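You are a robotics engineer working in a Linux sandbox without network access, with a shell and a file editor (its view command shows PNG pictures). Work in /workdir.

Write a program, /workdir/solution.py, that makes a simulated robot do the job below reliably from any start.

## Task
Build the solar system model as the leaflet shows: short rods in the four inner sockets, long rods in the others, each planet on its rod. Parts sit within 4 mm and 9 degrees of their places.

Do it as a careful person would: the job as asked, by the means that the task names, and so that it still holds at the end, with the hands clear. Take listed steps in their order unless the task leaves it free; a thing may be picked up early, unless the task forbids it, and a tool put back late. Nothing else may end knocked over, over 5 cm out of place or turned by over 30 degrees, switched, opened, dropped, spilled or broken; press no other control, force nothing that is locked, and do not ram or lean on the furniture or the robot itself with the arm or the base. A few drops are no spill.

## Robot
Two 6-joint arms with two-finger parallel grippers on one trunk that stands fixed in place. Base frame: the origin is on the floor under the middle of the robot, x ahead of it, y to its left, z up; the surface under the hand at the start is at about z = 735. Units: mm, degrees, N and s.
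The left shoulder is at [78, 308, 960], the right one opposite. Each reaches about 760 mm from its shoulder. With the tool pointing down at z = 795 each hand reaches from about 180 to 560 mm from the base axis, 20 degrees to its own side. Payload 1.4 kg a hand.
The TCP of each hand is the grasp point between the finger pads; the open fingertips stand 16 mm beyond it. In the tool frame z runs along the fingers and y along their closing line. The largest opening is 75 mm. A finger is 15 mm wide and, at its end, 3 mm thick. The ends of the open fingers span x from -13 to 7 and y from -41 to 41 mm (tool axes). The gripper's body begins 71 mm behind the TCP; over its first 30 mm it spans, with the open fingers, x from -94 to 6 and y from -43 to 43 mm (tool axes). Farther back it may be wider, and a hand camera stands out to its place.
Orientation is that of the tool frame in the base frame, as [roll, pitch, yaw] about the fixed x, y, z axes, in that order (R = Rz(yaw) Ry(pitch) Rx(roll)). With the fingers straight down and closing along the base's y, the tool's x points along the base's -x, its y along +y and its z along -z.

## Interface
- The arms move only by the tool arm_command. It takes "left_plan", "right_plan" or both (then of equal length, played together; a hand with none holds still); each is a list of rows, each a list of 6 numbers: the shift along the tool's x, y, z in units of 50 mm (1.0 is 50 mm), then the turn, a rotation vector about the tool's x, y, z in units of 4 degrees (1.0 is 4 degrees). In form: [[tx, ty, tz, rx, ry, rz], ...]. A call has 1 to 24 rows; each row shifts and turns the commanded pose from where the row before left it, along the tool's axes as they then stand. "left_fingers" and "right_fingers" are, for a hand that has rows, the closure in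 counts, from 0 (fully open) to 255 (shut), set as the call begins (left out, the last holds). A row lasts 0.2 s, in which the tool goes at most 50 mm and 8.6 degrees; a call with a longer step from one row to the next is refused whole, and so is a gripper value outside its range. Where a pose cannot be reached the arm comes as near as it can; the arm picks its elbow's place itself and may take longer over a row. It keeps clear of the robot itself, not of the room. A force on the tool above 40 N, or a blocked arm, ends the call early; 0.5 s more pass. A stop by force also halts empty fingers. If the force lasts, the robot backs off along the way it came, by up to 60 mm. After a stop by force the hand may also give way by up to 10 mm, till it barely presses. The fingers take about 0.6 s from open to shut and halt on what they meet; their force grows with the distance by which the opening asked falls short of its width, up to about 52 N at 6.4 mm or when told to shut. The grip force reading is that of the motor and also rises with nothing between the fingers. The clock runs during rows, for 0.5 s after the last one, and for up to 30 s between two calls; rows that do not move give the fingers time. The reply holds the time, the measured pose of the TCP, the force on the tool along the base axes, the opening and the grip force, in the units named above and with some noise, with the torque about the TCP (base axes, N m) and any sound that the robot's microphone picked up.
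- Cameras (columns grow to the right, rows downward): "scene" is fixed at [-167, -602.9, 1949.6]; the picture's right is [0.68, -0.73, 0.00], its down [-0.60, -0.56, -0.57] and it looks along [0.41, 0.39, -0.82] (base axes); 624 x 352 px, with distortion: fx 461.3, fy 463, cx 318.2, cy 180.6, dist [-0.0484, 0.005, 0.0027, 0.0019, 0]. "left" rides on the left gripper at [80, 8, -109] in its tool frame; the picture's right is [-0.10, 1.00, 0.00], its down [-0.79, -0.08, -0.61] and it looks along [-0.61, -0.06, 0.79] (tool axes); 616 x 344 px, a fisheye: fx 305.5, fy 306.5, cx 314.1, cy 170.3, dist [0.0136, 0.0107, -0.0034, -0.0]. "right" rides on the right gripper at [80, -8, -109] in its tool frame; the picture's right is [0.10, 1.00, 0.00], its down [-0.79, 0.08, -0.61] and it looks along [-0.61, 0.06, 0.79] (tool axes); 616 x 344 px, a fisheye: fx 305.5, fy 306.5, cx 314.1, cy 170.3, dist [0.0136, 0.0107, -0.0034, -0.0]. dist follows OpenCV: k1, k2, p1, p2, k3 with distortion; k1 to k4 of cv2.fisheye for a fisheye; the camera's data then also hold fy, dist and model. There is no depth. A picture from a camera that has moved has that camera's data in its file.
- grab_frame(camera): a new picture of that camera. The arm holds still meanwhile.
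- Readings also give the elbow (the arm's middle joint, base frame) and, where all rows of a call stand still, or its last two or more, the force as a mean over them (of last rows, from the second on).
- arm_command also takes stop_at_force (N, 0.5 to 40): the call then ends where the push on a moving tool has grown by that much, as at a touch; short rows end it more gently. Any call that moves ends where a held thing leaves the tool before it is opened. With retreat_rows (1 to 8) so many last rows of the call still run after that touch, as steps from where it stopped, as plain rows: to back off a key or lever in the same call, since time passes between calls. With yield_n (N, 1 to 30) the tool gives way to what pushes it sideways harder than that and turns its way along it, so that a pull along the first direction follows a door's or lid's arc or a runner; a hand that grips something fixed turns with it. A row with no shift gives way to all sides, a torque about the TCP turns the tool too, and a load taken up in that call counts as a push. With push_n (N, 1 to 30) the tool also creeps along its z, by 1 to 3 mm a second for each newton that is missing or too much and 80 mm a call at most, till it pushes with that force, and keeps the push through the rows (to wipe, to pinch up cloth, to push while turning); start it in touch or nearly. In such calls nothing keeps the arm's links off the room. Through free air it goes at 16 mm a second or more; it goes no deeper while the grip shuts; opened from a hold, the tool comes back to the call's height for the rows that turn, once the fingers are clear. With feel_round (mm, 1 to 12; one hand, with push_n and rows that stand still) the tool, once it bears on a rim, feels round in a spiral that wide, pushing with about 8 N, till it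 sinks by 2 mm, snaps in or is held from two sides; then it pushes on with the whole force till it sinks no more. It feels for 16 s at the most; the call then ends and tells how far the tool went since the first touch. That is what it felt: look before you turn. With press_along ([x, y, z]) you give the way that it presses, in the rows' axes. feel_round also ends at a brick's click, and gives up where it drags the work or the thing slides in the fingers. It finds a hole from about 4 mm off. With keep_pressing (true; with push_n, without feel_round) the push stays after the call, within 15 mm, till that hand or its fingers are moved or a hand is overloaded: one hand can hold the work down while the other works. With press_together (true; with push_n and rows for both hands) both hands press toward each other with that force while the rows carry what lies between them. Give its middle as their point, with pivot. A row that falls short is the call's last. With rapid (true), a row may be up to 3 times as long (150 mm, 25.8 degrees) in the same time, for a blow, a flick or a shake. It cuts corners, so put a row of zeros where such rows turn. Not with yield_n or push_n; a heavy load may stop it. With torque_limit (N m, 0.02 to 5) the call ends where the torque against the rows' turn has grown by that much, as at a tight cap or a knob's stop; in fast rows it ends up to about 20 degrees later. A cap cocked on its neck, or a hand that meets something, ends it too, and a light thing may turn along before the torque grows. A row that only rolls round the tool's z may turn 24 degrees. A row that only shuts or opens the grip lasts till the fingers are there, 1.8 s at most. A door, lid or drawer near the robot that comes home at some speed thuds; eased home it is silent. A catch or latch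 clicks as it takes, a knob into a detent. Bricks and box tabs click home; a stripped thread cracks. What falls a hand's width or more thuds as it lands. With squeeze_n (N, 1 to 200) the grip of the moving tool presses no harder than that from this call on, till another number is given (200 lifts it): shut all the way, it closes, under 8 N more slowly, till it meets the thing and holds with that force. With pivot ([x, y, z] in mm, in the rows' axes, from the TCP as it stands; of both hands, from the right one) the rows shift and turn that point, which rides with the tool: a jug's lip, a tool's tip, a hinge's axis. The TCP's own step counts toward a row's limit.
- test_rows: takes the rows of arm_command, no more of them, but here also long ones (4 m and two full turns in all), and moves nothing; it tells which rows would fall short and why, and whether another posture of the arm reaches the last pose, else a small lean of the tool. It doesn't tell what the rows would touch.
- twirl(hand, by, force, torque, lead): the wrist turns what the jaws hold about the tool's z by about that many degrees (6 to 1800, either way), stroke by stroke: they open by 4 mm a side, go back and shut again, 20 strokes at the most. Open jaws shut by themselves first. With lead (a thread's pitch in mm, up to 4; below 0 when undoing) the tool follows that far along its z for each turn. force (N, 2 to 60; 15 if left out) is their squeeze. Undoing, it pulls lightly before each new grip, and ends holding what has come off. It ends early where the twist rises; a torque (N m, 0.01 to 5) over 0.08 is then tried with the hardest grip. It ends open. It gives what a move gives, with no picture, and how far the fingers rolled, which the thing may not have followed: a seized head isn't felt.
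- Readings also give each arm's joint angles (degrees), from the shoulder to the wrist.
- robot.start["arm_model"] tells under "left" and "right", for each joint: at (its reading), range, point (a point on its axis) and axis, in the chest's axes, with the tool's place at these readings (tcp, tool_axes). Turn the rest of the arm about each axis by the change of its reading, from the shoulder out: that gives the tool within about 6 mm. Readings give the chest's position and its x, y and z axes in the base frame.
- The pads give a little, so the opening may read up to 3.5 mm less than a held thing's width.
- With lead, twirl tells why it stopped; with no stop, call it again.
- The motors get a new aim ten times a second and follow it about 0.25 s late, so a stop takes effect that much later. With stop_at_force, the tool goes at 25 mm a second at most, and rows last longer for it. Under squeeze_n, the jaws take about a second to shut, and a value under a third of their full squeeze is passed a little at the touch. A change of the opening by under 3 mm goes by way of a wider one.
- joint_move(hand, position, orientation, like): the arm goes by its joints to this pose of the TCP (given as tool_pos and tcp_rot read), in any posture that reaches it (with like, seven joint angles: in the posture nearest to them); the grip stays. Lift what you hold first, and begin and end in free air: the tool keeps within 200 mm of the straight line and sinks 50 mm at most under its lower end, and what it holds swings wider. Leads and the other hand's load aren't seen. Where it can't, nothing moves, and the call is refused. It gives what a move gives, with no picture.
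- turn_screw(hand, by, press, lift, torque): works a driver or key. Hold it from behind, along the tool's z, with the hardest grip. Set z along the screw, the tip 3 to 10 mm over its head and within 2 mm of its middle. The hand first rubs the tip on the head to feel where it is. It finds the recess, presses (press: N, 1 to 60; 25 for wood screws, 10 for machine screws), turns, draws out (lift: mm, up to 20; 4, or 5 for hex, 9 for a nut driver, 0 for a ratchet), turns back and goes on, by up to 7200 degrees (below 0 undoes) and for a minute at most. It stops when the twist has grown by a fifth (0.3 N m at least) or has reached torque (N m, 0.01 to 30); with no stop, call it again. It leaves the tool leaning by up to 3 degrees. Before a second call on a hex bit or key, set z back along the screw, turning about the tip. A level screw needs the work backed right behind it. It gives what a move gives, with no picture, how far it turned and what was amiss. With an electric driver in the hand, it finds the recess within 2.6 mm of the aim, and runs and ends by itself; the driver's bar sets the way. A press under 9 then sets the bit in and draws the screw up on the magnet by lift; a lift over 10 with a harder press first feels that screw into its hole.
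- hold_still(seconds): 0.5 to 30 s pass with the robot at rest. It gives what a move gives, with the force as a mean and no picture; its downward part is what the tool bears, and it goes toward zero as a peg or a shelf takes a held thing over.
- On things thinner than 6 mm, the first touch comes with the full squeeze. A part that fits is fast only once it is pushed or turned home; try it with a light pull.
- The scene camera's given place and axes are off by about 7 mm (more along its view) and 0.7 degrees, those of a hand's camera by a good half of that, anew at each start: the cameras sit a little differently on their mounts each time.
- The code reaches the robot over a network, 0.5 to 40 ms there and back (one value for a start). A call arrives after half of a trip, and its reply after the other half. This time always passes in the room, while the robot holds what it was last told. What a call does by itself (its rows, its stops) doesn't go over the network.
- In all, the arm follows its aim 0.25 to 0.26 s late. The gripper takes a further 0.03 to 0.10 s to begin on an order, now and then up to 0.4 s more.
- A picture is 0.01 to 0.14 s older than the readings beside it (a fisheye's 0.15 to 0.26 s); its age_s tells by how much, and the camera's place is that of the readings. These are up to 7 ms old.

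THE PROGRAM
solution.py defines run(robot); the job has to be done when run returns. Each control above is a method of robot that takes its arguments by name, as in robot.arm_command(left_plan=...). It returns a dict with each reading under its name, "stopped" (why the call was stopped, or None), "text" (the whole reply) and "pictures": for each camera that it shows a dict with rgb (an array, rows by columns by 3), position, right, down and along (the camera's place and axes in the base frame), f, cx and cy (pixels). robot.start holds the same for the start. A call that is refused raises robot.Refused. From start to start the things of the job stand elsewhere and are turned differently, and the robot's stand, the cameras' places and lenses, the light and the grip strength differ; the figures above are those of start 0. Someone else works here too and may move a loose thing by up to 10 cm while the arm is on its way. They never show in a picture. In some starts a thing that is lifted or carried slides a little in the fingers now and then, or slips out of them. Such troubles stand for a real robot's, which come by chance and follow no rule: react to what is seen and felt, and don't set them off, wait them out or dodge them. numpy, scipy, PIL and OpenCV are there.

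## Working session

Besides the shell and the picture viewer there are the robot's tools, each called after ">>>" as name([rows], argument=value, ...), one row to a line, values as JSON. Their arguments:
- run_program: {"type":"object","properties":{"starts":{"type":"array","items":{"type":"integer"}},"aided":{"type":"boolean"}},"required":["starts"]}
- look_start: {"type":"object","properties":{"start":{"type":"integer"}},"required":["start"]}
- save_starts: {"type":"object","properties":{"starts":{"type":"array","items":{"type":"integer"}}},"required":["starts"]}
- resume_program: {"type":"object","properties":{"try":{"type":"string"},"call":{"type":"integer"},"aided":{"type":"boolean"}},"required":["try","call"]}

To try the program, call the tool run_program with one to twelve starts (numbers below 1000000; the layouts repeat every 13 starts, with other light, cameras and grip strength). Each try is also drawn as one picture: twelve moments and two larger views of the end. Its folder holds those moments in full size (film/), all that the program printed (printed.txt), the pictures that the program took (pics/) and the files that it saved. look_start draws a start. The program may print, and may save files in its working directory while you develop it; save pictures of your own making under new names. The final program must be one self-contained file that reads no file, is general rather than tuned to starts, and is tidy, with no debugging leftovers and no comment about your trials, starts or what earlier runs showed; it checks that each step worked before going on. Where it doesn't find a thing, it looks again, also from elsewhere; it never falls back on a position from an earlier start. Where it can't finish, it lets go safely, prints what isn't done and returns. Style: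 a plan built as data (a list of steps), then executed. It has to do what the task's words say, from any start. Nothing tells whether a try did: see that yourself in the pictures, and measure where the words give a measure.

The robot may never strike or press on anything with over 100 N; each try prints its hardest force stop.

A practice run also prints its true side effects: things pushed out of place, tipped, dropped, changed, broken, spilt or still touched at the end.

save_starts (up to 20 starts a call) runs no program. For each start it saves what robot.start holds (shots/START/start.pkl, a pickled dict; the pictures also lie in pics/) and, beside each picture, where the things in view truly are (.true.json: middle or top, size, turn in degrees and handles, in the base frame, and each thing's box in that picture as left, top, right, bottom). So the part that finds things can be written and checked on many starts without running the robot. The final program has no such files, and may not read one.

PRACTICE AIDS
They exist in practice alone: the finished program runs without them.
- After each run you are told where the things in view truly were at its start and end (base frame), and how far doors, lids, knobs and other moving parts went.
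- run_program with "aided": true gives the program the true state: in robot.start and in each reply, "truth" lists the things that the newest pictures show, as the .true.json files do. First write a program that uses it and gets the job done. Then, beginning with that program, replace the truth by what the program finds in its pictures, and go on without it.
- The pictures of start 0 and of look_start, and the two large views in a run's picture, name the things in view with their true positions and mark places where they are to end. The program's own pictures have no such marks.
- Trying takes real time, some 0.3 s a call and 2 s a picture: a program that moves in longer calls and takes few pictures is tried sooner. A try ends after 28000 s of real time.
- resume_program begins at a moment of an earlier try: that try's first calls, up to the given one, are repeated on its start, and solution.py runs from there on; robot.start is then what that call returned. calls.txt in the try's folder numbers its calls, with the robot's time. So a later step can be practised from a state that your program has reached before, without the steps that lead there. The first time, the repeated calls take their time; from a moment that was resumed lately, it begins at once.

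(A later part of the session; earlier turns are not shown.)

```bash
cd /workdir; cat src/a_geometry.py src/b_edges.py src/c_kinematics.py
```

```text
"""Builds the solar system model: rods into the sockets of the base, then each planet on its rod."""
import collections
import contextlib
import itertools
import math

import cv2
import numpy as np
from scipy import ndimage

UP = np.array([0.0, 0.0, 1.0])
DEGREE = math.pi / 180


# ---------------------------------------------------------------- geometry

def unit(v):
    v = np.asarray(v, float)
    return v / np.maximum(np.linalg.norm(v, axis=-1, keepdims=True), 1e-12)


def norm(v):
    return float(np.linalg.norm(v))


def rot(v):
    """Rotation matrix of a rotation vector."""
    return cv2.Rodrigues(np.asarray(v, float))[0]


def rotvec(R):
    v = 0.5 * np.array([R[2, 1] - R[1, 2], R[0, 2] - R[2, 0], R[1, 0] - R[0, 1]])
    s, c = norm(v), 0.5 * (np.trace(R) - 1)
    if s > 1e-3 or c > 0:
        return v * (math.atan2(s, c) / s if s > 1e-12 else 1.0)
    return cv2.Rodrigues(R)[0].ravel()


def turn(axis, degrees):
    return rot(np.asarray(axis, float) * math.radians(degrees))


def angle(a, b):
    return math.degrees(math.acos(np.clip(unit(a) @ unit(b), -1, 1)))


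def swing(a, b):
    """The smallest rotation that takes direction a to direction b."""
    return turn(unit(np.cross(a, b)), angle(a, b))


def across(a):
    """Two unit vectors that are square to a and to each other."""
    u = unit(np.cross(a, UP if abs(unit(a)[2]) < 0.9 else [1.0, 0.0, 0.0]))
    return u, np.cross(unit(a), u)


def basis(axis):
    return np.column_stack([*across(axis), unit(axis)])


def frame(R, p):
    T = np.eye(4)
    T[:3, :3], T[:3, 3] = R, p
    return T


def inv(T):
    return frame(T[:3, :3].T, -T[:3, :3].T @ T[:3, 3])


def carry(T, points):
    return np.asarray(points, float) @ T[:3, :3].T + T[:3, 3]


def shifted(T, d):
    return frame(T[:3, :3], T[:3, 3] + d)


def nudged(T, d):
    """T shifted by d[:3] and turned about its own origin by d[3:], both in the outer axes."""
    return frame(rot(d[3:]) @ T[:3, :3], T[:3, 3] + d[:3])


def gap(A, B):
    """The nudge that takes pose B to pose A."""
    return np.concatenate([A[:3, 3] - B[:3, 3], rotvec(A[:3, :3] @ B[:3, :3].T)])


def spread_of(mm, degrees, axes=np.eye(3)):
    """The covariance of a nudge that is about this large along and about the given axes."""
    sizes = np.concatenate([np.broadcast_to(mm, 3), np.broadcast_to(degrees, 3) * DEGREE])
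    root = np.kron(np.eye(2), axes) * sizes
    return root @ root.T


def from_euler(angles):
    return turn(UP, angles[2]) @ turn([0, 1, 0], angles[1]) @ turn([1, 0, 0], angles[0])


def aimed(yaw, pitch, roll=0.0):
    """Tool axes: fingers down, leaned forward by pitch towards the heading yaw, rolled about the fingers."""
    return turn(UP, yaw) @ turn([0, 1, 0], -pitch) @ np.diag([-1.0, 1.0, -1.0]) @ turn(UP, roll)


class Picture:
    """A picture of a fisheye camera, with its lens and its pose."""

    def __init__(self, data):
        self.rgb = np.asarray(data["rgb"], np.float32)
        self.size = np.array(self.rgb.shape[1::-1])
        self.focal = np.array([data["f"], data["fy"]], float)
        self.middle = np.array([data["cx"], data["cy"]], float)
        self.dist = np.asarray(data["dist"], float)
        u, _, vt = np.linalg.svd(np.column_stack([data["right"], data["down"], data["along"]]))
        self.given = frame(u @ vt, data["position"])
        self.pose = self.given

    def pixels(self, points):
        """Pixels of points in the camera's axes."""
        P, k = np.asarray(points, float), self.dist
        r = np.maximum(np.hypot(P[..., 0], P[..., 1]), 1e-9)
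        theta = np.minimum(np.arctan2(r, P[..., 2]), 1.6)
        t = theta * theta
        bent = theta * (1 + t * (k[0] + t * (k[1] + t * (k[2] + t * k[3]))))
        return P[..., :2] * (bent / r)[..., None] * self.focal + self.middle

    def project(self, points):
        """Pixels of points of the room."""
        return self.pixels(carry(inv(self.pose), points))

    def inside(self, pixels, margin=0):
        return np.all((pixels >= margin) & (pixels <= self.size - 1 - margin), axis=-1)

    def sample(self, pixels, image=None):
        image = self.rgb if image is None else image
        flat = np.asarray(pixels, np.float32).reshape(-1, 2)
        grid = np.pad(flat, ((0, 256 - len(flat) % 256), (0, 0))).reshape(-1, 256, 2)
        out = cv2.remap(image, grid, None, cv2.INTER_LINEAR, borderMode=cv2.BORDER_REPLICATE)
        return out.reshape(-1, *image.shape[2:])[:len(flat)].reshape(np.shape(pixels)[:-1] + image.shape[2:])


# ---------------------------------------------------------------- outlines and edges

class Outline:
    """Points on the visible outline of a thing, each with its tangent and its outward direction (or none)."""

    def __init__(self, points, tangents, outward, part=0):
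        self.points = np.asarray(points, float).reshape(-1, 3)
        self.tangents = np.broadcast_to(tangents, self.points.shape)
        self.outward = np.broadcast_to(outward, self.points.shape)
        self.part = np.broadcast_to(part, len(self.points))

    def __len__(self):
        return len(self.points)

    def __getitem__(self, keep):
        return Outline(self.points[keep], self.tangents[keep], self.outward[keep], self.part[keep])

    def flipped(self):
        return Outline(self.points, self.tangents, -self.outward, self.part)


def joined(outlines):
    return Outline(*(np.concatenate([getattr(o, name) for o in outlines])
                     for name in ("points", "tangents", "outward", "part")))


def circle(middle, axis, radius, count, part=0):
    u, v = across(axis)
    a = (np.arange(count) + 0.5)[:, None] * (2 * np.pi / count)
    out = np.cos(a) * u + np.sin(a) * v
    return Outline(middle + radius * out, np.cross(unit(axis), out), out, part)


def segment(a, b, outward, count, part=0):
    a, b = np.asarray(a, float), np.asarray(b, float)
    s = (np.arange(count) + 0.5)[:, None] / count
    return Outline(a + s * (b - a), unit(b - a), unit(outward), part)


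def ball_outline(eye, middle, radius, count, part=0):
    sight = np.asarray(eye) - middle
    k = min(radius / norm(sight), 0.99)
    return circle(middle + unit(sight) * radius * k, sight, radius * math.sqrt(1 - k * k), count, part)


def post_outline(eye, foot, top, radius, round_count, side_count, part=0):
    """The outline of a cylinder, as its foot's arc, its two sides and its top's arc."""
    foot, top = np.asarray(foot, float), np.asarray(top, float)
    axis = unit(top - foot)
    sight = eye - foot
    flat = sight - axis * (sight @ axis)
    k = min(radius / max(norm(flat), 1e-6), 1.0)
    arcs = []
    for end, way in ((foot, -axis), (top, axis)):
        ring = circle(end, axis, radius, round_count, part)
        near = ring.outward @ unit(flat) > k
        arcs.append(ring[~near if (eye - end) @ way > 0 else near])
    sides = []
    for sign in (1, -1):
        out = k * unit(flat) + sign * math.sqrt(1 - k * k) * np.cross(axis, unit(flat))
        sides.append(segment(foot + radius * out, top + radius * out, out, side_count if k < 1 else 0, part))
    return arcs[0], joined(sides), arcs[1]


def hidden(eye, points, solids):
    """Which points lie behind one of the solids, each a capsule (end, end, radius)."""
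    mask = np.zeros(len(points), bool)
    length = np.linalg.norm(points - eye, axis=1)
    d = (points - eye) / length[:, None]
    for a, b, radius in solids:
        e, w = b - a, a - eye
        de, dw = d @ e, d @ w
        s = np.clip((de * dw - e @ w) / np.maximum(e @ e - de * de, 1e-6), 0, 1)
        t = np.clip(dw + s * de, 0, length)
        mask |= np.linalg.norm(w + s[:, None] * e - t[:, None] * d, axis=1) < radius
    return mask


def find_edges(picture, to_camera, outline, reach, likeness=None, blocked=None):
    """Looks along the normal of each outline point for the edge in the picture.

    likeness is an image that is 1 inside the outline and 0 outside. Returns the outline points that
    found an edge, the edges' pixels, their normals, and how many points were in view.
    """
    P = carry(to_camera, outline.points)
    R = to_camera[:3, :3]
    at = picture.pixels(P)
    along = unit(picture.pixels(P + 0.2 * outline.tangents @ R.T) - at)
    normal = np.stack([-along[:, 1], along[:, 0]], 1)
    side = np.sum(normal * (picture.pixels(P + 0.2 * outline.outward @ R.T) - at), 1)
    normal *= np.where(side < 0, -1, 1)[:, None]
    keep = picture.inside(at, 3) & (P[:, 2] > 5)
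    if blocked is not None and len(at):
        keep &= picture.sample(at, blocked) < 0.5
    outline, at, along, normal, side = outline[keep], at[keep], along[keep], normal[keep], side[keep]
    if not len(at):
        return outline, at, normal, 0
    s = np.arange(-reach - 3, reach + 3.01, 0.5)
    line = at[:, None] + s[None, :, None] * normal[:, None]
    colours = sum(picture.sample(line + k * along[:, None]) for k in (-0.8, 0, 0.8)) / 3
    slope = np.linalg.norm(ndimage.gaussian_filter1d(colours, 1.4, axis=1, order=1), axis=2) * 2
    score = slope / (slope + 6.0)
    if likeness is not None:
        like = ndimage.uniform_filter1d(picture.sample(line, likeness), 3, axis=1)
        score *= np.clip(np.roll(like, 5, 1) - np.roll(like, -5, 1) + 9 * (side == 0)[:, None], 0, 1)
    peak = (slope >= np.roll(slope, 1, 1)) & (slope > np.roll(slope, -1, 1)) & (np.abs(s) <= reach)
    score = score * peak * picture.inside(line, 2)
    if blocked is not None:
        score = score * (picture.sample(line, blocked) < 0.5)
    best = np.argmax(score * np.exp(-0.5 * (s / (1.2 * reach)) ** 2), 1).clip(1, len(s) - 2)
    n = np.arange(len(at))
    a, b, c = slope[n, best - 1], slope[n, best], slope[n, best + 1]
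    offset = s[best] + 0.25 * (c - a) / np.maximum(2 * b - a - c, 1e-6)
    good = score[n, best] > 0.15
    return outline[good], (at + offset[:, None] * normal)[good], normal[good], len(at)


def pixel_slopes(picture, P, normals):
    """How far each point's image moves along its normal as the point moves in the camera's axes."""
    at = picture.pixels(P)
    return np.stack([np.sum((picture.pixels(P + 0.05 * e) - at) * normals, 1) / 0.05 for e in np.eye(3)], 1)


class Fit:
    """A thing's pose in the camera's axes, what the edges tell about it, and how many of them agree."""

    def __init__(self, pose, seen=0, parts=(), information=None, pull=None):
        self.pose, self.seen, self.parts = pose, seen, np.asarray(parts, int)
        self.information = np.zeros((6, 6)) if information is None else information
        self.pull = np.zeros(6) if pull is None else pull
        self.hits = len(self.parts)
        self.share = self.hits / max(seen, 1)
        self.good = self.hits >= 25 and self.share >= 0.55
        self.match = 0.0


def fit_pose(picture, guess, spread, outline_of, reaches, likeness=None, blocked=None):
    """Fits a thing's pose in the camera's axes to the edges in a picture.

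    spread is the covariance of the guess (as a nudge), outline_of gives the thing's outline for an
    eye in the thing's own axes, and reaches are the search distances of the rounds, in pixels.
    """
    pose, prior = guess, np.linalg.inv(spread)
    fit = Fit(pose)
    for reach in reaches:
        found, pixels, normals, seen = find_edges(picture, pose, outline_of(inv(pose)[:3, 3]), reach,
                                                  likeness, blocked)
        if len(found) < 4:
            return Fit(pose, seen)
        width = max(0.7, reach / 2)
        for scale in (2 * width, width, width, width):
            P = carry(pose, found.points)
            miss = np.sum((pixels - picture.pixels(P)) * normals, 1)
            slopes = pixel_slopes(picture, P, normals)
            J = np.hstack([slopes, np.cross(P - pose[:3, 3], slopes)])
            w = (1 + (miss / scale) ** 2) ** -2 / scale ** 2
            information, pull = J.T @ (J * w[:, None]), J.T @ (w * miss)
            step = np.linalg.solve(information + prior, pull + prior @ gap(guess, pose))
            pose = nudged(pose, step)
        fit = Fit(pose, seen, found.part[np.abs(miss) < 1.0], information, pull - information @ step)
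    return fit


def chroma(rgb):
    """Colour without its brightness."""
    logs = np.log(np.asarray(rgb, np.float32) + 6.0)
    return np.stack([logs[..., 0] - logs[..., 2], logs[..., 1] - 0.5 * (logs[..., 0] + logs[..., 2])], -1)


# ---------------------------------------------------------------- the arms' kinematics

JOINTS = [0, 1, 3, 4, 5, 6]


def spin(axis, radians):
    """Rotation matrices about one axis, for an array of angles."""
    K = np.cross(np.eye(3), axis)
    a = np.asarray(radians)[..., None, None]
    return np.eye(3) + np.sin(a) * K + (1 - np.cos(a)) * (K @ K)


def wrap(radians):
    return (radians + np.pi) % (2 * np.pi) - np.pi


class Chain:
    """One arm as its motors report it: a turntable, three joints in a plane, a side joint and a roll."""

    def __init__(self, model, chest):
        self.at = np.radians(np.array(model["at"], float)[JOINTS])
        self.limits = np.radians(np.array(model["range"], float)[JOINTS])
        self.points = np.array(model["point"], float)[JOINTS] + chest
        self.axes = unit(np.array(model["axis"], float)[JOINTS])
        u, _, vt = np.linalg.svd(np.array(model["tool_axes"], float).T)
        self.rest = frame(u @ vt, np.array(model["tcp"], float) + chest)
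        self.foot = self.points[0]
        self.ahead = unit(np.cross(self.axes[1], UP))
        self.wrist = self.points[5] + self.axes[5] * ((self.points[4] - self.points[5]) @ self.axes[5])
        self.wrist_in_tool = carry(inv(self.rest), self.wrist)
        upper, lower = (self._flat(self.points[i + 1] - self.points[i]) for i in (1, 2))
        self.straight, self.links = self.at[2] + np.angle(lower / upper), (abs(upper), abs(lower))
        self.limits[2, 0] = max(self.limits[2, 0], self.straight + math.radians(8))

    def forward(self, q):
        """The tool's pose, and the matrix that turns joint steps into a nudge of the tool."""
        T, points, axes = np.eye(4), [], []
        for point, axis, change in zip(self.points, self.axes, q - self.at):
            points.append(carry(T, point))
            axes.append(T[:3, :3] @ axis)
            R = rot(axis * change)
            T = T @ frame(R, point - R @ point)
        T = T @ self.rest
        return T, np.hstack([np.cross(axes, T[:3, 3] - np.array(points)), axes]).T

    def _flat(self, v):
        return v @ self.ahead + 1j * v[..., 2]

    def inverse(self, R, p):
        """Joint angles for arrays of tool poses; a pose out of reach gets a straight elbow."""
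        wrist = p + R @ self.wrist_in_tool - self.foot
        heading = wrap(np.arctan2(wrist[:, 1], wrist[:, 0]) - math.atan2(self.ahead[1], self.ahead[0]))
        back = spin(UP, -heading)
        R, wrist = back @ R, np.einsum("nij,nj->ni", back, wrist)
        shoulder, elbow, knuckle, rest_wrist = (self._flat(v - self.foot) for v in (*self.points[1:4], self.wrist))
        last = self._flat(R[:, :, 2])
        last = last / np.maximum(np.abs(last), 1e-9) * abs(rest_wrist - knuckle)
        reach = self._flat(wrist) - last - shoulder
        upper, lower = elbow - shoulder, knuckle - elbow
        cosine = (abs(upper) ** 2 + np.abs(reach) ** 2 - abs(lower) ** 2) / (2 * abs(upper) * np.abs(reach))
        first = reach / np.abs(reach) * abs(upper) * np.exp(1j * np.arccos(np.clip(cosine, -1, 1)))
        a, b, c = (-np.angle(now / then) for now, then in
                   ((first, upper), (reach - first, lower), (last, rest_wrist - knuckle)))
        local = spin(self.axes[1], -c) @ R
        side, z0 = self.axes[4], self.rest[:3, 2]
        lean = np.arctan2(np.cross(z0, local[:, :, 2]) @ side, local[:, :, 2] @ z0)
        x = np.einsum("nij,nj->ni", spin(side, -lean), local[:, :, 0])
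        roll = np.arctan2(np.cross(self.rest[:3, 0], x) @ self.axes[5], x @ self.rest[:3, 0])
        q = self.at + np.stack([heading * self.axes[0][2], a, b - a, c - b, lean, roll], 1)
        middle = self.limits.mean(1)
        return middle + wrap(q - middle)

    def room(self, q):
        """How far, in degrees, these joint angles stay from the nearest end."""
        return np.degrees(np.minimum(q - self.limits[:, 0], self.limits[:, 1] - q).min(-1))

    def slack(self, q):
        """How much farther the arm could stretch, in mm."""
        upper, lower = self.links
        return upper + lower - np.abs(upper + lower * np.exp(1j * (q[..., 2] - self.straight)))

    def solve(self, T):
        """Exact joint angles for one tool pose."""
        q = self.inverse(T[None, :3, :3], T[None, :3, 3])[0]
        for _ in range(2):
            now, J = self.forward(q)
            q = q + np.clip(np.linalg.lstsq(J, gap(T, now), rcond=1e-7)[0], -0.01, 0.01)
        return q

    def forearm(self, q):
        """Points along the forearm, for an array of joint angles."""
        change = q - self.at
        shoulder, elbow, knuckle = (self._flat(point - self.foot) for point in self.points[1:4])
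        upper = shoulder + (elbow - shoulder) * np.exp(-1j * change[:, 1:2])
        flat = upper + (knuckle - elbow) * np.exp(-1j * (change[:, 1:2] + change[:, 2:3])) * np.linspace(0.3, 1, 5)
        ahead = spin(self.axes[0], change[:, 0]) @ self.ahead
        return self.foot + flat.real[..., None] * ahead[:, None] + flat.imag[..., None] * UP

    def loads(self, q):
        """The weight's torque on the three joints of the arm's plane, roughly, in N m."""
        change = np.cumsum((q - self.at)[..., 1:4], axis=-1)
        ends = (self.points[2], self.points[3], self.rest[:3, 3] - 100 * self.rest[:3, 2])
        links = np.array([self._flat(b - a) for a, b in zip(self.points[1:4], ends)])
        moments = (links * np.exp(-1j * change)).real * [0.030, 0.018, 0.011]
        return np.cumsum(moments[..., ::-1], axis=-1)[..., ::-1]
```

```bash
cd /workdir; cat src/d_estimate.py src/e_hand_shape.py src/f_things.py src/g_world.py
```

```text
# ---------------------------------------------------------------- where the hands and the fixtures truly are

TABLE = 735.0
HANDS = ("left", "right")


class Estimate:
    """A Kalman filter over the arms' errors and the places of the flat things that stand on the table.

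    An arm has joint offsets, a shift, sag under weight, a small error of its camera's mount and a
    passing error (backlash) that fades as it moves. A fixture has x, y and its turn.
    """

    OFFSET, SHIFT, SAG, MOUNT, PASSING = slice(0, 6), slice(6, 9), slice(9, 12), slice(12, 18), slice(18, 24)
    PASSING_SPREAD = np.array([0.8] * 3 + [0.15 * DEGREE] * 3)
    ARM_SPREAD = np.concatenate([np.array([1.0, 2.5, 1.5, 3.5, 2.0, 2.5]) * DEGREE, [60.0] * 3,
                                 np.array([0.1, 0.3, 0.6]) * DEGREE, [0.4] * 3, [0.2 * DEGREE] * 3, PASSING_SPREAD])
    EDGE_FLOOR = np.diag([0.15] * 3 + [0.06 * DEGREE] * 3) ** 2

    def __init__(self, chains):
        self.chains = chains
        self.index = {hand: np.arange(24) + 24 * i for i, hand in enumerate(HANDS)}
        self.x = np.zeros(48)
        self.P = np.diag(np.tile(self.ARM_SPREAD, 2) ** 2)
        self.mount = {}
        self.last_q = {}
        for hand, y in zip(HANDS, (150, -150)):
            self.pin(hand, frame(aimed(0, 0), [370, y, 850]), 5.0)

    def pin(self, hand, read, mm):
        """Enters that, whatever the joints' errors, the fingertips lie about this near to their reading here."""
        H = np.zeros((3, len(self.x)))
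        H[:, self.index[hand]] = self.true_tool(hand, read)[1][:3]
        self.P = self.P - self.P @ H.T @ np.linalg.solve(H @ self.P @ H.T + mm * mm * np.eye(3), H @ self.P)

    def knows(self, name):
        return name in self.index

    def put(self, name, pose, mm=40.0, degrees=10.0):
        """Enters a fixture anew, forgetting where it was."""
        if name not in self.index:
            self.index[name] = np.arange(3) + len(self.x)
            self.x, self.P = np.pad(self.x, (0, 3)), np.pad(self.P, (0, 3))
        i = self.index[name]
        self.x[i] = pose[0, 3], pose[1, 3], math.atan2(pose[1, 0], pose[0, 0])
        self.P[i, :] = self.P[:, i] = 0
        self.loosen(name, mm, degrees)

    def loosen(self, name, mm, degrees):
        i = self.index[name]
        self.P[i, i] += np.array([mm, mm, degrees * DEGREE]) ** 2

    def fixture(self, name, x=None):
        px, py, yaw = (self.x if x is None else x)[self.index[name]]
        return frame(rot(UP * yaw), [px, py, TABLE])

    def joint_errors(self, hand, q, x=None):
        e = (self.x if x is None else x)[self.index[hand]]
        errors = np.zeros(np.shape(q)) + e[self.OFFSET]
        errors[..., 1:4] += e[self.SAG] * self.chains[hand].loads(q)
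        return errors

    def shift(self, hand):
        return self.x[self.index[hand]][self.SHIFT]

    def true_tool(self, hand, read, x=None):
        """The true pose of the tool for a read one, and its slopes along the arm's errors."""
        chain, e = self.chains[hand], (self.x if x is None else x)[self.index[hand]]
        q = chain.solve(read)
        T, J = chain.forward(q + self.joint_errors(hand, q, x))
        T = shifted(T @ inv(chain.forward(q)[0]) @ read, e[self.SHIFT])
        own = np.kron(np.eye(2), T[:3, :3])
        T = nudged(T, own @ e[self.MOUNT] + e[self.PASSING])
        return T, np.hstack([J, np.eye(6, 3), J[:, 1:4] * chain.loads(q), own, np.eye(6)])

    def reading_for(self, hand, T):
        """The pose that the motors read when the tool is truly at T."""
        chain = self.chains[hand]
        q = chain.solve(shifted(T, -self.shift(hand)))
        read = chain.forward(q - self.joint_errors(hand, q))[0]
        for _ in range(3):
            read = nudged(read, gap(T, self.true_tool(hand, read)[0]))
        return read

    def moved(self, hand, read):
        """Lets the passing error fade by how far the arm went since its last picture."""
        q = self.chains[hand].solve(read)
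        way = np.degrees(np.abs(q - self.last_q.get(hand, q)).max())
        self.last_q[hand] = q
        keep = math.exp(-way / 25) * (1 - 0.15 * min(way / 0.5, 1))
        i = self.index[hand][self.PASSING]
        self.x[i] *= keep
        self.P[i, :] *= keep
        self.P[:, i] *= keep
        self.P[i, i] += (1 - keep * keep) * self.PASSING_SPREAD ** 2

    def expected(self, hand, read, name, x=None):
        """A fixture's pose in the hand camera's axes, and its slopes along the state."""
        T, J = self.true_tool(hand, read, x)
        eye, thing = inv(T @ self.mount[hand]), self.fixture(name, x)
        lever = np.eye(6)
        lever[:3, 3:] = np.cross(np.eye(3), T[:3, 3] - thing[:3, 3])
        H = np.zeros((6, len(self.x)))
        H[:, self.index[hand]] = -lever @ J
        H[:, self.index[name]] = np.eye(6)[:, [0, 1, 5]]
        return eye @ thing, np.kron(np.eye(2), eye[:3, :3]) @ H

    def update(self, hand, read, name, fit):
        soften = np.linalg.inv(np.eye(6) + fit.information @ self.EDGE_FLOOR)
        information, pull = soften @ fit.information, soften @ fit.pull
        x = self.x
        for _ in range(3):
            pose, H = self.expected(hand, read, name, x)
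            gain = self.P @ H.T @ np.linalg.inv(np.eye(6) + information @ H @ self.P @ H.T)
            x = self.x + gain @ (pull + information @ (gap(fit.pose, pose) + H @ (x - self.x)))
        self.x = x
        self.P = self.P - gain @ information @ H @ self.P
        self.P = 0.5 * (self.P + self.P.T)


# ---------------------------------------------------------------- the shape of a hand

OPEN = 75.0
FINGER_BACK = np.array([[-6.15, -0.43, 11.5], [-42.2, 1.7, -28.5]])
FINGER_FRONT = np.array([[6.9, 2.8, 14.3], [7.15, 7.5, -12.9], [7.25, 25.0, -55.2]])
FINGER_SECTIONS = ((16, -3, 3), (4, -13, 4.5), (-13, -28, 7.5), (-34, -47, 16.5), (-55, -66, 25), (-71, -80, 25))
HAND_HULL = [((-10, 0, -10), (-35, 0, -70), 48), ((-44, 0, -90), (-44, 0, -270), 56), ((0, 0, -120), (90, 0, -120), 24)]


def finger_outline(width):
    def edge(a, b, outward, count, part):
        return segment(a + 0.06 * (b - a), b + 0.06 * (a - b), outward, count, part)

    edges = []
    for part, side in enumerate((1, -1)):
        back, front = ((corners + [0, width / 2, 0]) * [1, side, 1] for corners in (FINGER_BACK, FINGER_FRONT))
        edges += [edge(*back, [0, -side, 0], 24, part), edge(*front[:2], [0, side, 0], 12, part),
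                  edge(*front[1:], [0, side, 0], 20, part),
                  segment(front[0] - [0, 2.0 * side, 0], front[0] - [0, 0.75 * side, 0], UP, 3, part)]
    return joined(edges)


def hand_mask(picture, mount, width, margin=3):
    """An image that is 1 where the hand's own fingers and body hide the room."""
    blocks = []
    for side in (1, -1):
        rings = [np.array([[x, side * (width / 2 + y), z] for x, y in ((back, 0), (7.3, 0), (7.3, thick))])
                 for z, back, thick in FINGER_SECTIONS]
        blocks += [np.vstack(pair) for pair in zip(rings, rings[1:])]
    for y in (-45, -15, 15):
        blocks.append(np.array([[x, y + dy, z] for x, z in ((9, -62), (9, -110), (-20, -62)) for dy in (0, 30)]))
    mask = np.zeros(picture.rgb.shape[:2], np.uint8)
    for corners in blocks:
        points = (corners[:, None] + corners[None]).reshape(-1, 3) / 2
        cv2.fillConvexPoly(mask, cv2.convexHull(np.int32(np.round(picture.pixels(carry(inv(mount), points))))), 1)
    grown = cv2.getStructuringElement(cv2.MORPH_ELLIPSE, (2 * margin + 1, 2 * margin + 1))
    return cv2.dilate(mask, grown).astype(np.float32)


def hand_balls(width):
    """Balls (x, y, z, radius, in the tool's axes) that together cover a hand with this opening."""
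    balls = []
    depths, backs, thicks = np.array(FINGER_SECTIONS, float)[::-1].T
    for z in (14, 9, 3, -4, -12, -21, -31, -43, -58):
        back, radius = np.interp(z, depths, backs), np.interp(z, depths, thicks) / 2 + 0.5
        count = int((7 - back) / max(1.6 * radius, 5.0)) + 1
        for x in np.linspace(back + 0.8 * radius, 7 - 0.8 * radius, max(count, 2)):
            balls += [(x, side * (width / 2 + radius - 0.5), z, radius) for side in (1, -1)]
    balls += [(x, side * (width / 2 + 12), -58, 13) for x in (-68, -83) for side in (1, -1)]
    balls += [(x, y, -86, 18) for x in np.linspace(-79, -9, 4) for y in np.linspace(-30, 30, 3)]
    balls += [(-44, 0, z, 40) for z in (-130, -170, -210, -250)] + [(-95, 0, -200, 42)]
    balls += [(x, 0, -120, 14) for x in (5, 25, 45, 65)] + [(88, y, -119, 18) for y in (-8, 8)]
    return np.array(balls, float)


def swept_balls(width):
    """Balls that cover a hand whose fingers may stand anywhere between shut and this opening."""
    return np.unique(np.vstack([hand_balls(share * width) for share in (0, 0.5, 1)]), axis=0)


# ---------------------------------------------------------------- the things of the job

WOOD = np.array([170.0, 150.0, 120.0])
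SOCKETS = {"Mercury": (-11.84, 54.88), "Venus": (-43.03, -50.43), "Earth": (-73.77, 19.18), "Mars": (28.68, -81.60),
           "Jupiter": (66.16, 71.67), "Saturn": (101.64, -38.40), "Uranus": (-75.00, 91.65),
           "Neptune": (-38.46, -121.57)}
SHELF_FRONT, SHELF_LOW, SHELF_TOP = 163.0, 785.0, 864.0


def at(xy, z):
    return np.array([xy[0], xy[1], z], float)


def ramp(value, zero, one):
    return np.clip((value - zero) / (one - zero), 0, 1)


def corner_distance(a, b):
    """The distance from a corner's region, given the distances from its two sides."""
    return np.where((a > 0) & (b > 0), np.hypot(a, b), np.maximum(a, b))


class View(Picture):
    """A picture of a hand's camera, balanced so that the table has its usual colour."""

    def __init__(self, data, hand):
        super().__init__(data)
        self.hand, self.width = hand.name, hand.width
        self.read = self.given @ inv(hand.given_mount)
        self.raw = self.rgb
        self.prepare(hand.balance, hand.estimate.mount[hand.name])

    def prepare(self, balance, mount):
        self.rgb = (self.raw * balance).astype(np.float32)
        smooth = cv2.GaussianBlur(self.rgb, (0, 0), 0.7)
        self.warmth, self.green = np.moveaxis(chroma(smooth), -1, 0).copy()
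        self.light = np.log((smooth.mean(2) + 6) / np.float32(WOOD.mean() + 6))
        self.blocked = hand_mask(self, mount, self.width)
        self._grain = None

    def grain(self):
        """The direction across the edges at each pixel, as a vector of the doubled angle; 0 where there are none."""
        if self._grain is None:
            logs = np.log(self.rgb + 12)
            logs = cv2.GaussianBlur(3 * logs - 2 * logs.mean(2, keepdims=True), (0, 0), 0.9)
            gx, gy = (cv2.Sobel(logs, -1, *order) / 8 for order in ((1, 0), (0, 1)))
            xx, yy, xy = (cv2.GaussianBlur(m.mean(2), (0, 0), 1.2) for m in (gx * gx, gy * gy, gx * gy))
            self._grain = np.dstack([xx - yy, 2 * xy]) / (xx + yy + np.float32(0.012) ** 2)[..., None]
        return self._grain

    def streaks(self):
        """The grain on thin strips alone."""
        logs = cv2.GaussianBlur(np.log(self.rgb + 12), (0, 0), 1.2)
        disc = cv2.getStructuringElement(cv2.MORPH_ELLIPSE, (13, 13))
        thin = cv2.morphologyEx(logs, cv2.MORPH_CLOSE, disc) - cv2.morphologyEx(logs, cv2.MORPH_OPEN, disc)
        return self.grain() * ramp(thin.max(2), 0.05, 0.3)[..., None]

    def covered(self, solids):
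        """An image that is 1 where the hand or one of these capsules shows."""
        mask = self.blocked.copy()
        for a, b, radius in solids:
            ends = self.project(np.array([a, b]))
            if self.inside(ends, -60).all():
                width = 2 * self.focal[0] * (radius + 2) / max(norm(b - self.pose[:3, 3]), 30)
                cv2.line(mask, *np.int32(np.round(ends)).tolist(), 1, int(width) + 1)
        return mask

    def cool(self):
        return -self.warmth / 0.4

    def navy(self):
        return ramp(self.warmth, -0.15, -0.4) * ramp(self.light, -0.3, -0.6)

    def slate(self):
        return ramp(self.warmth, 0.1, -0.1) * ramp(self.warmth, -0.65, -0.45) * ramp(self.green, -0.08, -0.02)

    def orange(self):
        return ramp(self.warmth, 0.8, 1.3)

    def white(self):
        return ramp(self.warmth, 0.3, 0.18) * ramp(self.light, -0.3, -0.05)


class Base:
    """The disc with the sun and the eight sockets."""

    name, yaws = "base", [0]
    RADIUS, TOP, SOCKET_TOP, SOCKET_RADIUS = 140.0, 17.3, 33.6, 7.25
    SUN, SUN_RADIUS = np.array([0.0, 0.0, 30.0]), 32.0
    likeness = staticmethod(View.cool)
    footprint = circle(np.zeros(3), UP, RADIUS, 16).points

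    def patches(self):
        """Points where a colour is expected (weight over 0) or not expected, for the first search."""
        def ring(*radii):
            return np.vstack([circle(np.zeros(3), UP, radius, 24).points for radius in radii])
        return [(View.navy, self.TOP, ring(65, 95, 120), 0.45), (View.navy, self.TOP, ring(165), -0.3),
                (View.orange, 35, ring(8, 18), 0.25)]

    def outline(self, eye, sockets=True):
        sun = ball_outline(eye, self.SUN, self.SUN_RADIUS, 60, 9).flipped()
        edges = [circle(UP * self.TOP, UP, self.RADIUS, 200, 8), sun[sun.points[:, 2] > self.TOP]]
        for i, xy in enumerate(SOCKETS.values() if sockets else ()):
            post = post_outline(eye, at(xy, self.TOP), at(xy, self.SOCKET_TOP), self.SOCKET_RADIUS, 24, 5, i)
            edges += [edge.flipped() for edge in post]
        return joined(edges)

    def solids(self):
        return [(self.SUN, self.SUN, self.SUN_RADIUS - 0.5)] + [
            (at(xy, self.TOP), at(xy, self.SOCKET_TOP - 5), self.SOCKET_RADIUS - 0.5) for xy in SOCKETS.values()]

    def gaps(self, p):
        """How far points lie beside it and above it."""
        return np.hypot(p[..., 0], p[..., 1]) - self.RADIUS, p[..., 2] - self.TOP


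class Board:
    """A flat board with eight wooden posts on it."""

    TOP, yaws = 8.0, range(-90, 90, 4)
    likeness = staticmethod(View.cool)

    def __init__(self, name, half, places, posts):
        self.name, self.half, self.posts = name, np.array(half), posts
        self.places = list(itertools.product(*places))
        self.footprint = np.array([at(self.half * signs, 0) for signs in itertools.product((1, -1), repeat=2)])

    def patches(self):
        def border(by):
            x, y = self.half + by
            return np.array([(a * x, b * y, 0) for a in np.linspace(-1, 1, 11) for b in np.linspace(-1, 1, 5)
                             if abs(a) == 1 or abs(b) == 1])
        return [(View.slate, self.TOP, np.vstack([border(-8), border(-45)]), 0.55),
                (View.slate, self.TOP, border(12), -0.45)]

    def outline(self, eye):
        edges = []
        for k, way in enumerate(np.array([[1.0, 0, 0], [-1, 0, 0], [0, 1, 0], [0, -1, 0]])):
            out, length = self.half[k // 2], self.half[1 - k // 2]
            middle, along = way * out + UP * (0 if eye @ way > out else self.TOP), np.cross(UP, way) * (length - 2)
            edges.append(segment(middle - along, middle + along, way, int(length / 5), 8 + k))
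        low, high, radius = self.posts[0]
        for i, xy in enumerate(self.places):
            post = post_outline(eye, at(xy, low), at(xy, high), radius, 20, int((high - low) / 4), i)
            edges += [edge.flipped() for edge in post[:3 if len(self.posts) == 1 else 2]]
        return joined(edges)

    def solids(self):
        return [(at(xy, low), at(xy, high - 0.6 * radius), radius - 0.5)
                for xy in self.places for low, high, radius in self.posts]

    def gaps(self, p):
        return (np.abs(p[..., :2]) - self.half).max(-1), p[..., 2] - self.TOP


class Leaflet:
    """The leaning board with the leaflet; its origin is the middle of its lower edge."""

    name, yaws = "leaflet", range(-48, 49, 4)
    TOP = math.nan
    HALF, FOOT, RISE = 211.5, np.array([0.0, 0.0, 3.0]), np.array([149.5, 0.0, 262.0])
    footprint = np.array([[0, HALF, 0], [0, -HALF, 0]])

    @staticmethod
    def likeness(view):
        return (view.light - 1.5 * view.warmth) / 0.3

    def patches(self):
        def row(share, ys):
            return np.array([self.FOOT + share * self.RISE + [0, y, 0] for y in ys])
        lower = np.linspace(-200, 200, 21)
        patches = [(View.white, 12, row(0.035, lower), 0.25), (View.white, 0, row(-0.08, lower), -0.25)]
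        for share in (0.1, 0.25, 0.45, 0.7):
            z = self.FOOT[2] + share * self.RISE[2]
            patches += [(View.white, z, row(share, [-203, -140, -70, 0, 70, 140, 203]), 0.0625),
                        (View.white, z, row(share, [-235, -223, 223, 235]), -0.0625)]
        return patches

    def outline(self, eye):
        a, b = self.FOOT + [0, self.HALF, 0], self.FOOT - [0, self.HALF, 0]
        return joined([segment(a, b, -self.RISE, 50, 0), segment(a + self.RISE, b + self.RISE, self.RISE, 40, 1),
                       segment(a, a + self.RISE, [0, 1, 0], 40, 2), segment(b, b + self.RISE, [0, -1, 0], 40, 3)])

    def solids(self):
        return []

    def gaps(self, p):
        before = (p - self.FOOT) @ unit(np.cross(self.RISE, [0, 1, 0]))
        return corner_distance(np.abs(p[..., 1]) - self.HALF, before), p[..., 2] - self.FOOT[2] - self.RISE[2]


BASE, LEAFLET = Base(), Leaflet()
RACK = Board("rack", (119.6, 54.4), ((-90, -30, 30, 90), (-30, 30)), [(8, 24, 7.4)])
TRAY = Board("tray", (149.2, 79.4), ((-114, -38, 38, 114), (-43, 43)), [(8, 16, 7.14), (16, 24, 3.9)])
FIXTURES = (BASE, RACK, TRAY, LEAFLET)


# ---------------------------------------------------------------- what is known of the table

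class World:
    """The fixtures (in the estimate) and the loose parts, and how pictures update them."""

    def __init__(self, estimate):
        self.estimate = estimate
        self.parts, self.hands = [], {}

    def axes(self, name):
        """The pose of something that can bear a part: a hand, a fixture or the table."""
        if name in self.hands:
            return self.hands[name].pose
        return np.eye(4) if name == "table" else self.estimate.fixture(name)

    def fixtures(self):
        return [(f, self.estimate.fixture(f.name)) for f in FIXTURES if self.estimate.knows(f.name)]

    def solids(self, without=()):
        """Everything that stands up from the table, as capsules."""
        solids = [(carry(T, a), carry(T, b), radius) for f, T in self.fixtures() for a, b, radius in f.solids()]
        for part in self.parts:
            if part not in without:
                solids += part.solids(self)
        return solids

    def place(self, view):
        view.pose = self.estimate.true_tool(view.hand, view.read)[0] @ self.estimate.mount[view.hand]
        return view

    def search(self, views, fixture, cell=5.0):
        """The likeliest place of a fixture on the table by its colours, and how well they match (1 at best)."""
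        xs, ys = np.arange(0, 1050, cell), np.arange(-750, 750, cell)
        grid = np.stack(np.meshgrid(xs, ys, indexing="ij"), -1)
        layers = []
        for colour, z, points, weight in fixture.patches():
            total, count = np.zeros((2, len(xs), len(ys)), np.float32)
            for view in views:
                pixels = self.place(view).project(np.dstack([grid, np.full(grid.shape[:2], TABLE + z)]))
                seen = view.inside(pixels, 1) & (view.sample(pixels, view.blocked) < 0.5)
                total += seen * (2 * view.sample(pixels, colour(view)) - 1)
                count += seen
            layers.append((np.pad(total / np.maximum(count, 1), 60) * (weight / len(points)), points))
        best = (-1.0, None)
        for yaw in fixture.yaws:
            score = np.zeros(grid.shape[:2], np.float32)
            for layer, points in layers:
                for i, j in np.round((points @ turn(UP, yaw).T)[:, :2] / cell).astype(int) + 60:
                    score += layer[i:i + len(xs), j:j + len(ys)]
            i, j = np.unravel_index(np.argmax(score), score.shape)
            if score[i, j] > best[0]:
                best = (float(score[i, j]), frame(turn(UP, yaw), [xs[i], ys[j], TABLE]))
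        return best

    def locate(self, fixture, views):
        """Finds a fixture anew in these pictures. Returns whether it was found."""
        if fixture is not BASE:
            self.estimate.put(fixture.name, self.search(views, fixture)[1], 10, 3.5)
            return any([self.track(view, fixture).good for view in views])
        found = False
        hits = [(*self.search([view], BASE), view) for view in views]
        for _, pose, view in sorted(hits, key=lambda hit: (hit[2].hand == "left", -hit[0])):
            if not found:
                self.estimate.put(BASE.name, pose)
            found |= self.track(view, BASE, anew=not found).good
        return found

    def fit(self, view, fixture, guess, spread, reaches, **shape):
        """Fits the outline of a fixture and the rods that stand in it, as far as nothing hides it, to a picture."""
        to_own = inv(self.estimate.fixture(fixture.name))
        solids = [(carry(to_own, a), carry(to_own, b), radius) for a, b, radius in self.solids()]
        rods = [part for part in self.parts if isinstance(part, Rod) and part.bearer == fixture.name and part.seat]

        def outline_of(eye):
            edges = [fixture.outline(eye, **shape)]
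            for rod in rods:
                edges += [Outline(edge.points, edge.tangents, 0.0, 12) for edge in post_outline(
                    eye, rod.middle - UP * (rod.drop - 22), rod.middle + UP * rod.drop, rod.radius, 12, 8)[1:]]
            outline = joined(edges)
            return outline[~hidden(eye, outline.points, solids)]

        return fit_pose(view, guess, spread, outline_of, reaches, fixture.likeness(view), view.blocked)

    def turn_base(self, view, pose):
        """Turns the base about its middle till its sockets lie on the brass spots of the picture."""
        turns = [frame(turn(UP, yaw), np.zeros(3)) for yaw in np.arange(0, 360, 1.5)]
        spots = np.vstack([circle(at(xy, 28), UP, 4, 6).points for xy in SOCKETS.values()])
        pixels = view.pixels(np.array([carry(pose @ T, spots) for T in turns]))
        brass = view.sample(pixels, ramp(view.warmth, 0.0, 0.5)) * view.inside(pixels) * (
            view.sample(pixels, view.blocked) < 0.5)
        return pose @ turns[np.argmax(brass.sum(1))]

    def track(self, view, fixture, anew=False):
        """Corrects the estimate by a fixture's edges in a picture, if they fit well. Returns the fit."""
        self.estimate.moved(view.hand, view.read)
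        guess, H = self.estimate.expected(view.hand, view.read, fixture.name)
        spread = 2 * H @ self.estimate.P @ H.T + np.diag([1.0] * 3 + [0.3 * DEGREE] * 3) ** 2
        points = fixture.outline(inv(guess)[:3, 3]).points[::10]
        points = carry(guess, points)[view.inside(view.pixels(carry(guess, points)))]
        if not len(points):
            return Fit(guess)
        moves = np.concatenate([np.tile(np.eye(3), (len(points), 1, 1)),
                                np.cross(np.eye(3), (points - guess[:3, 3])[:, None]).transpose(0, 2, 1)], 2)
        doubt = np.sqrt(np.einsum("nij,jk,nik->n", moves, spread, moves)) / np.linalg.norm(points, axis=1)
        widest = np.clip(1.5 * view.focal[0] * np.median(doubt), 6, 24)
        reaches = [reach for reach in (24, 16, 12, 8, 6, 4, 3, 2) if reach <= widest]
        if anew and fixture is BASE:
            guess = self.turn_base(view, self.fit(view, BASE, guess, spread, reaches, sockets=False).pose)
            reaches = (6, 4, 3, 2)
        fit = self.fit(view, fixture, guess, spread, reaches)
        if fit.good:
            if anew:
                self.estimate.put(fixture.name, self.place(view).pose @ fit.pose)
            self.estimate.update(view.hand, view.read, fixture.name, fit)
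        self.place(view)
        return fit
```

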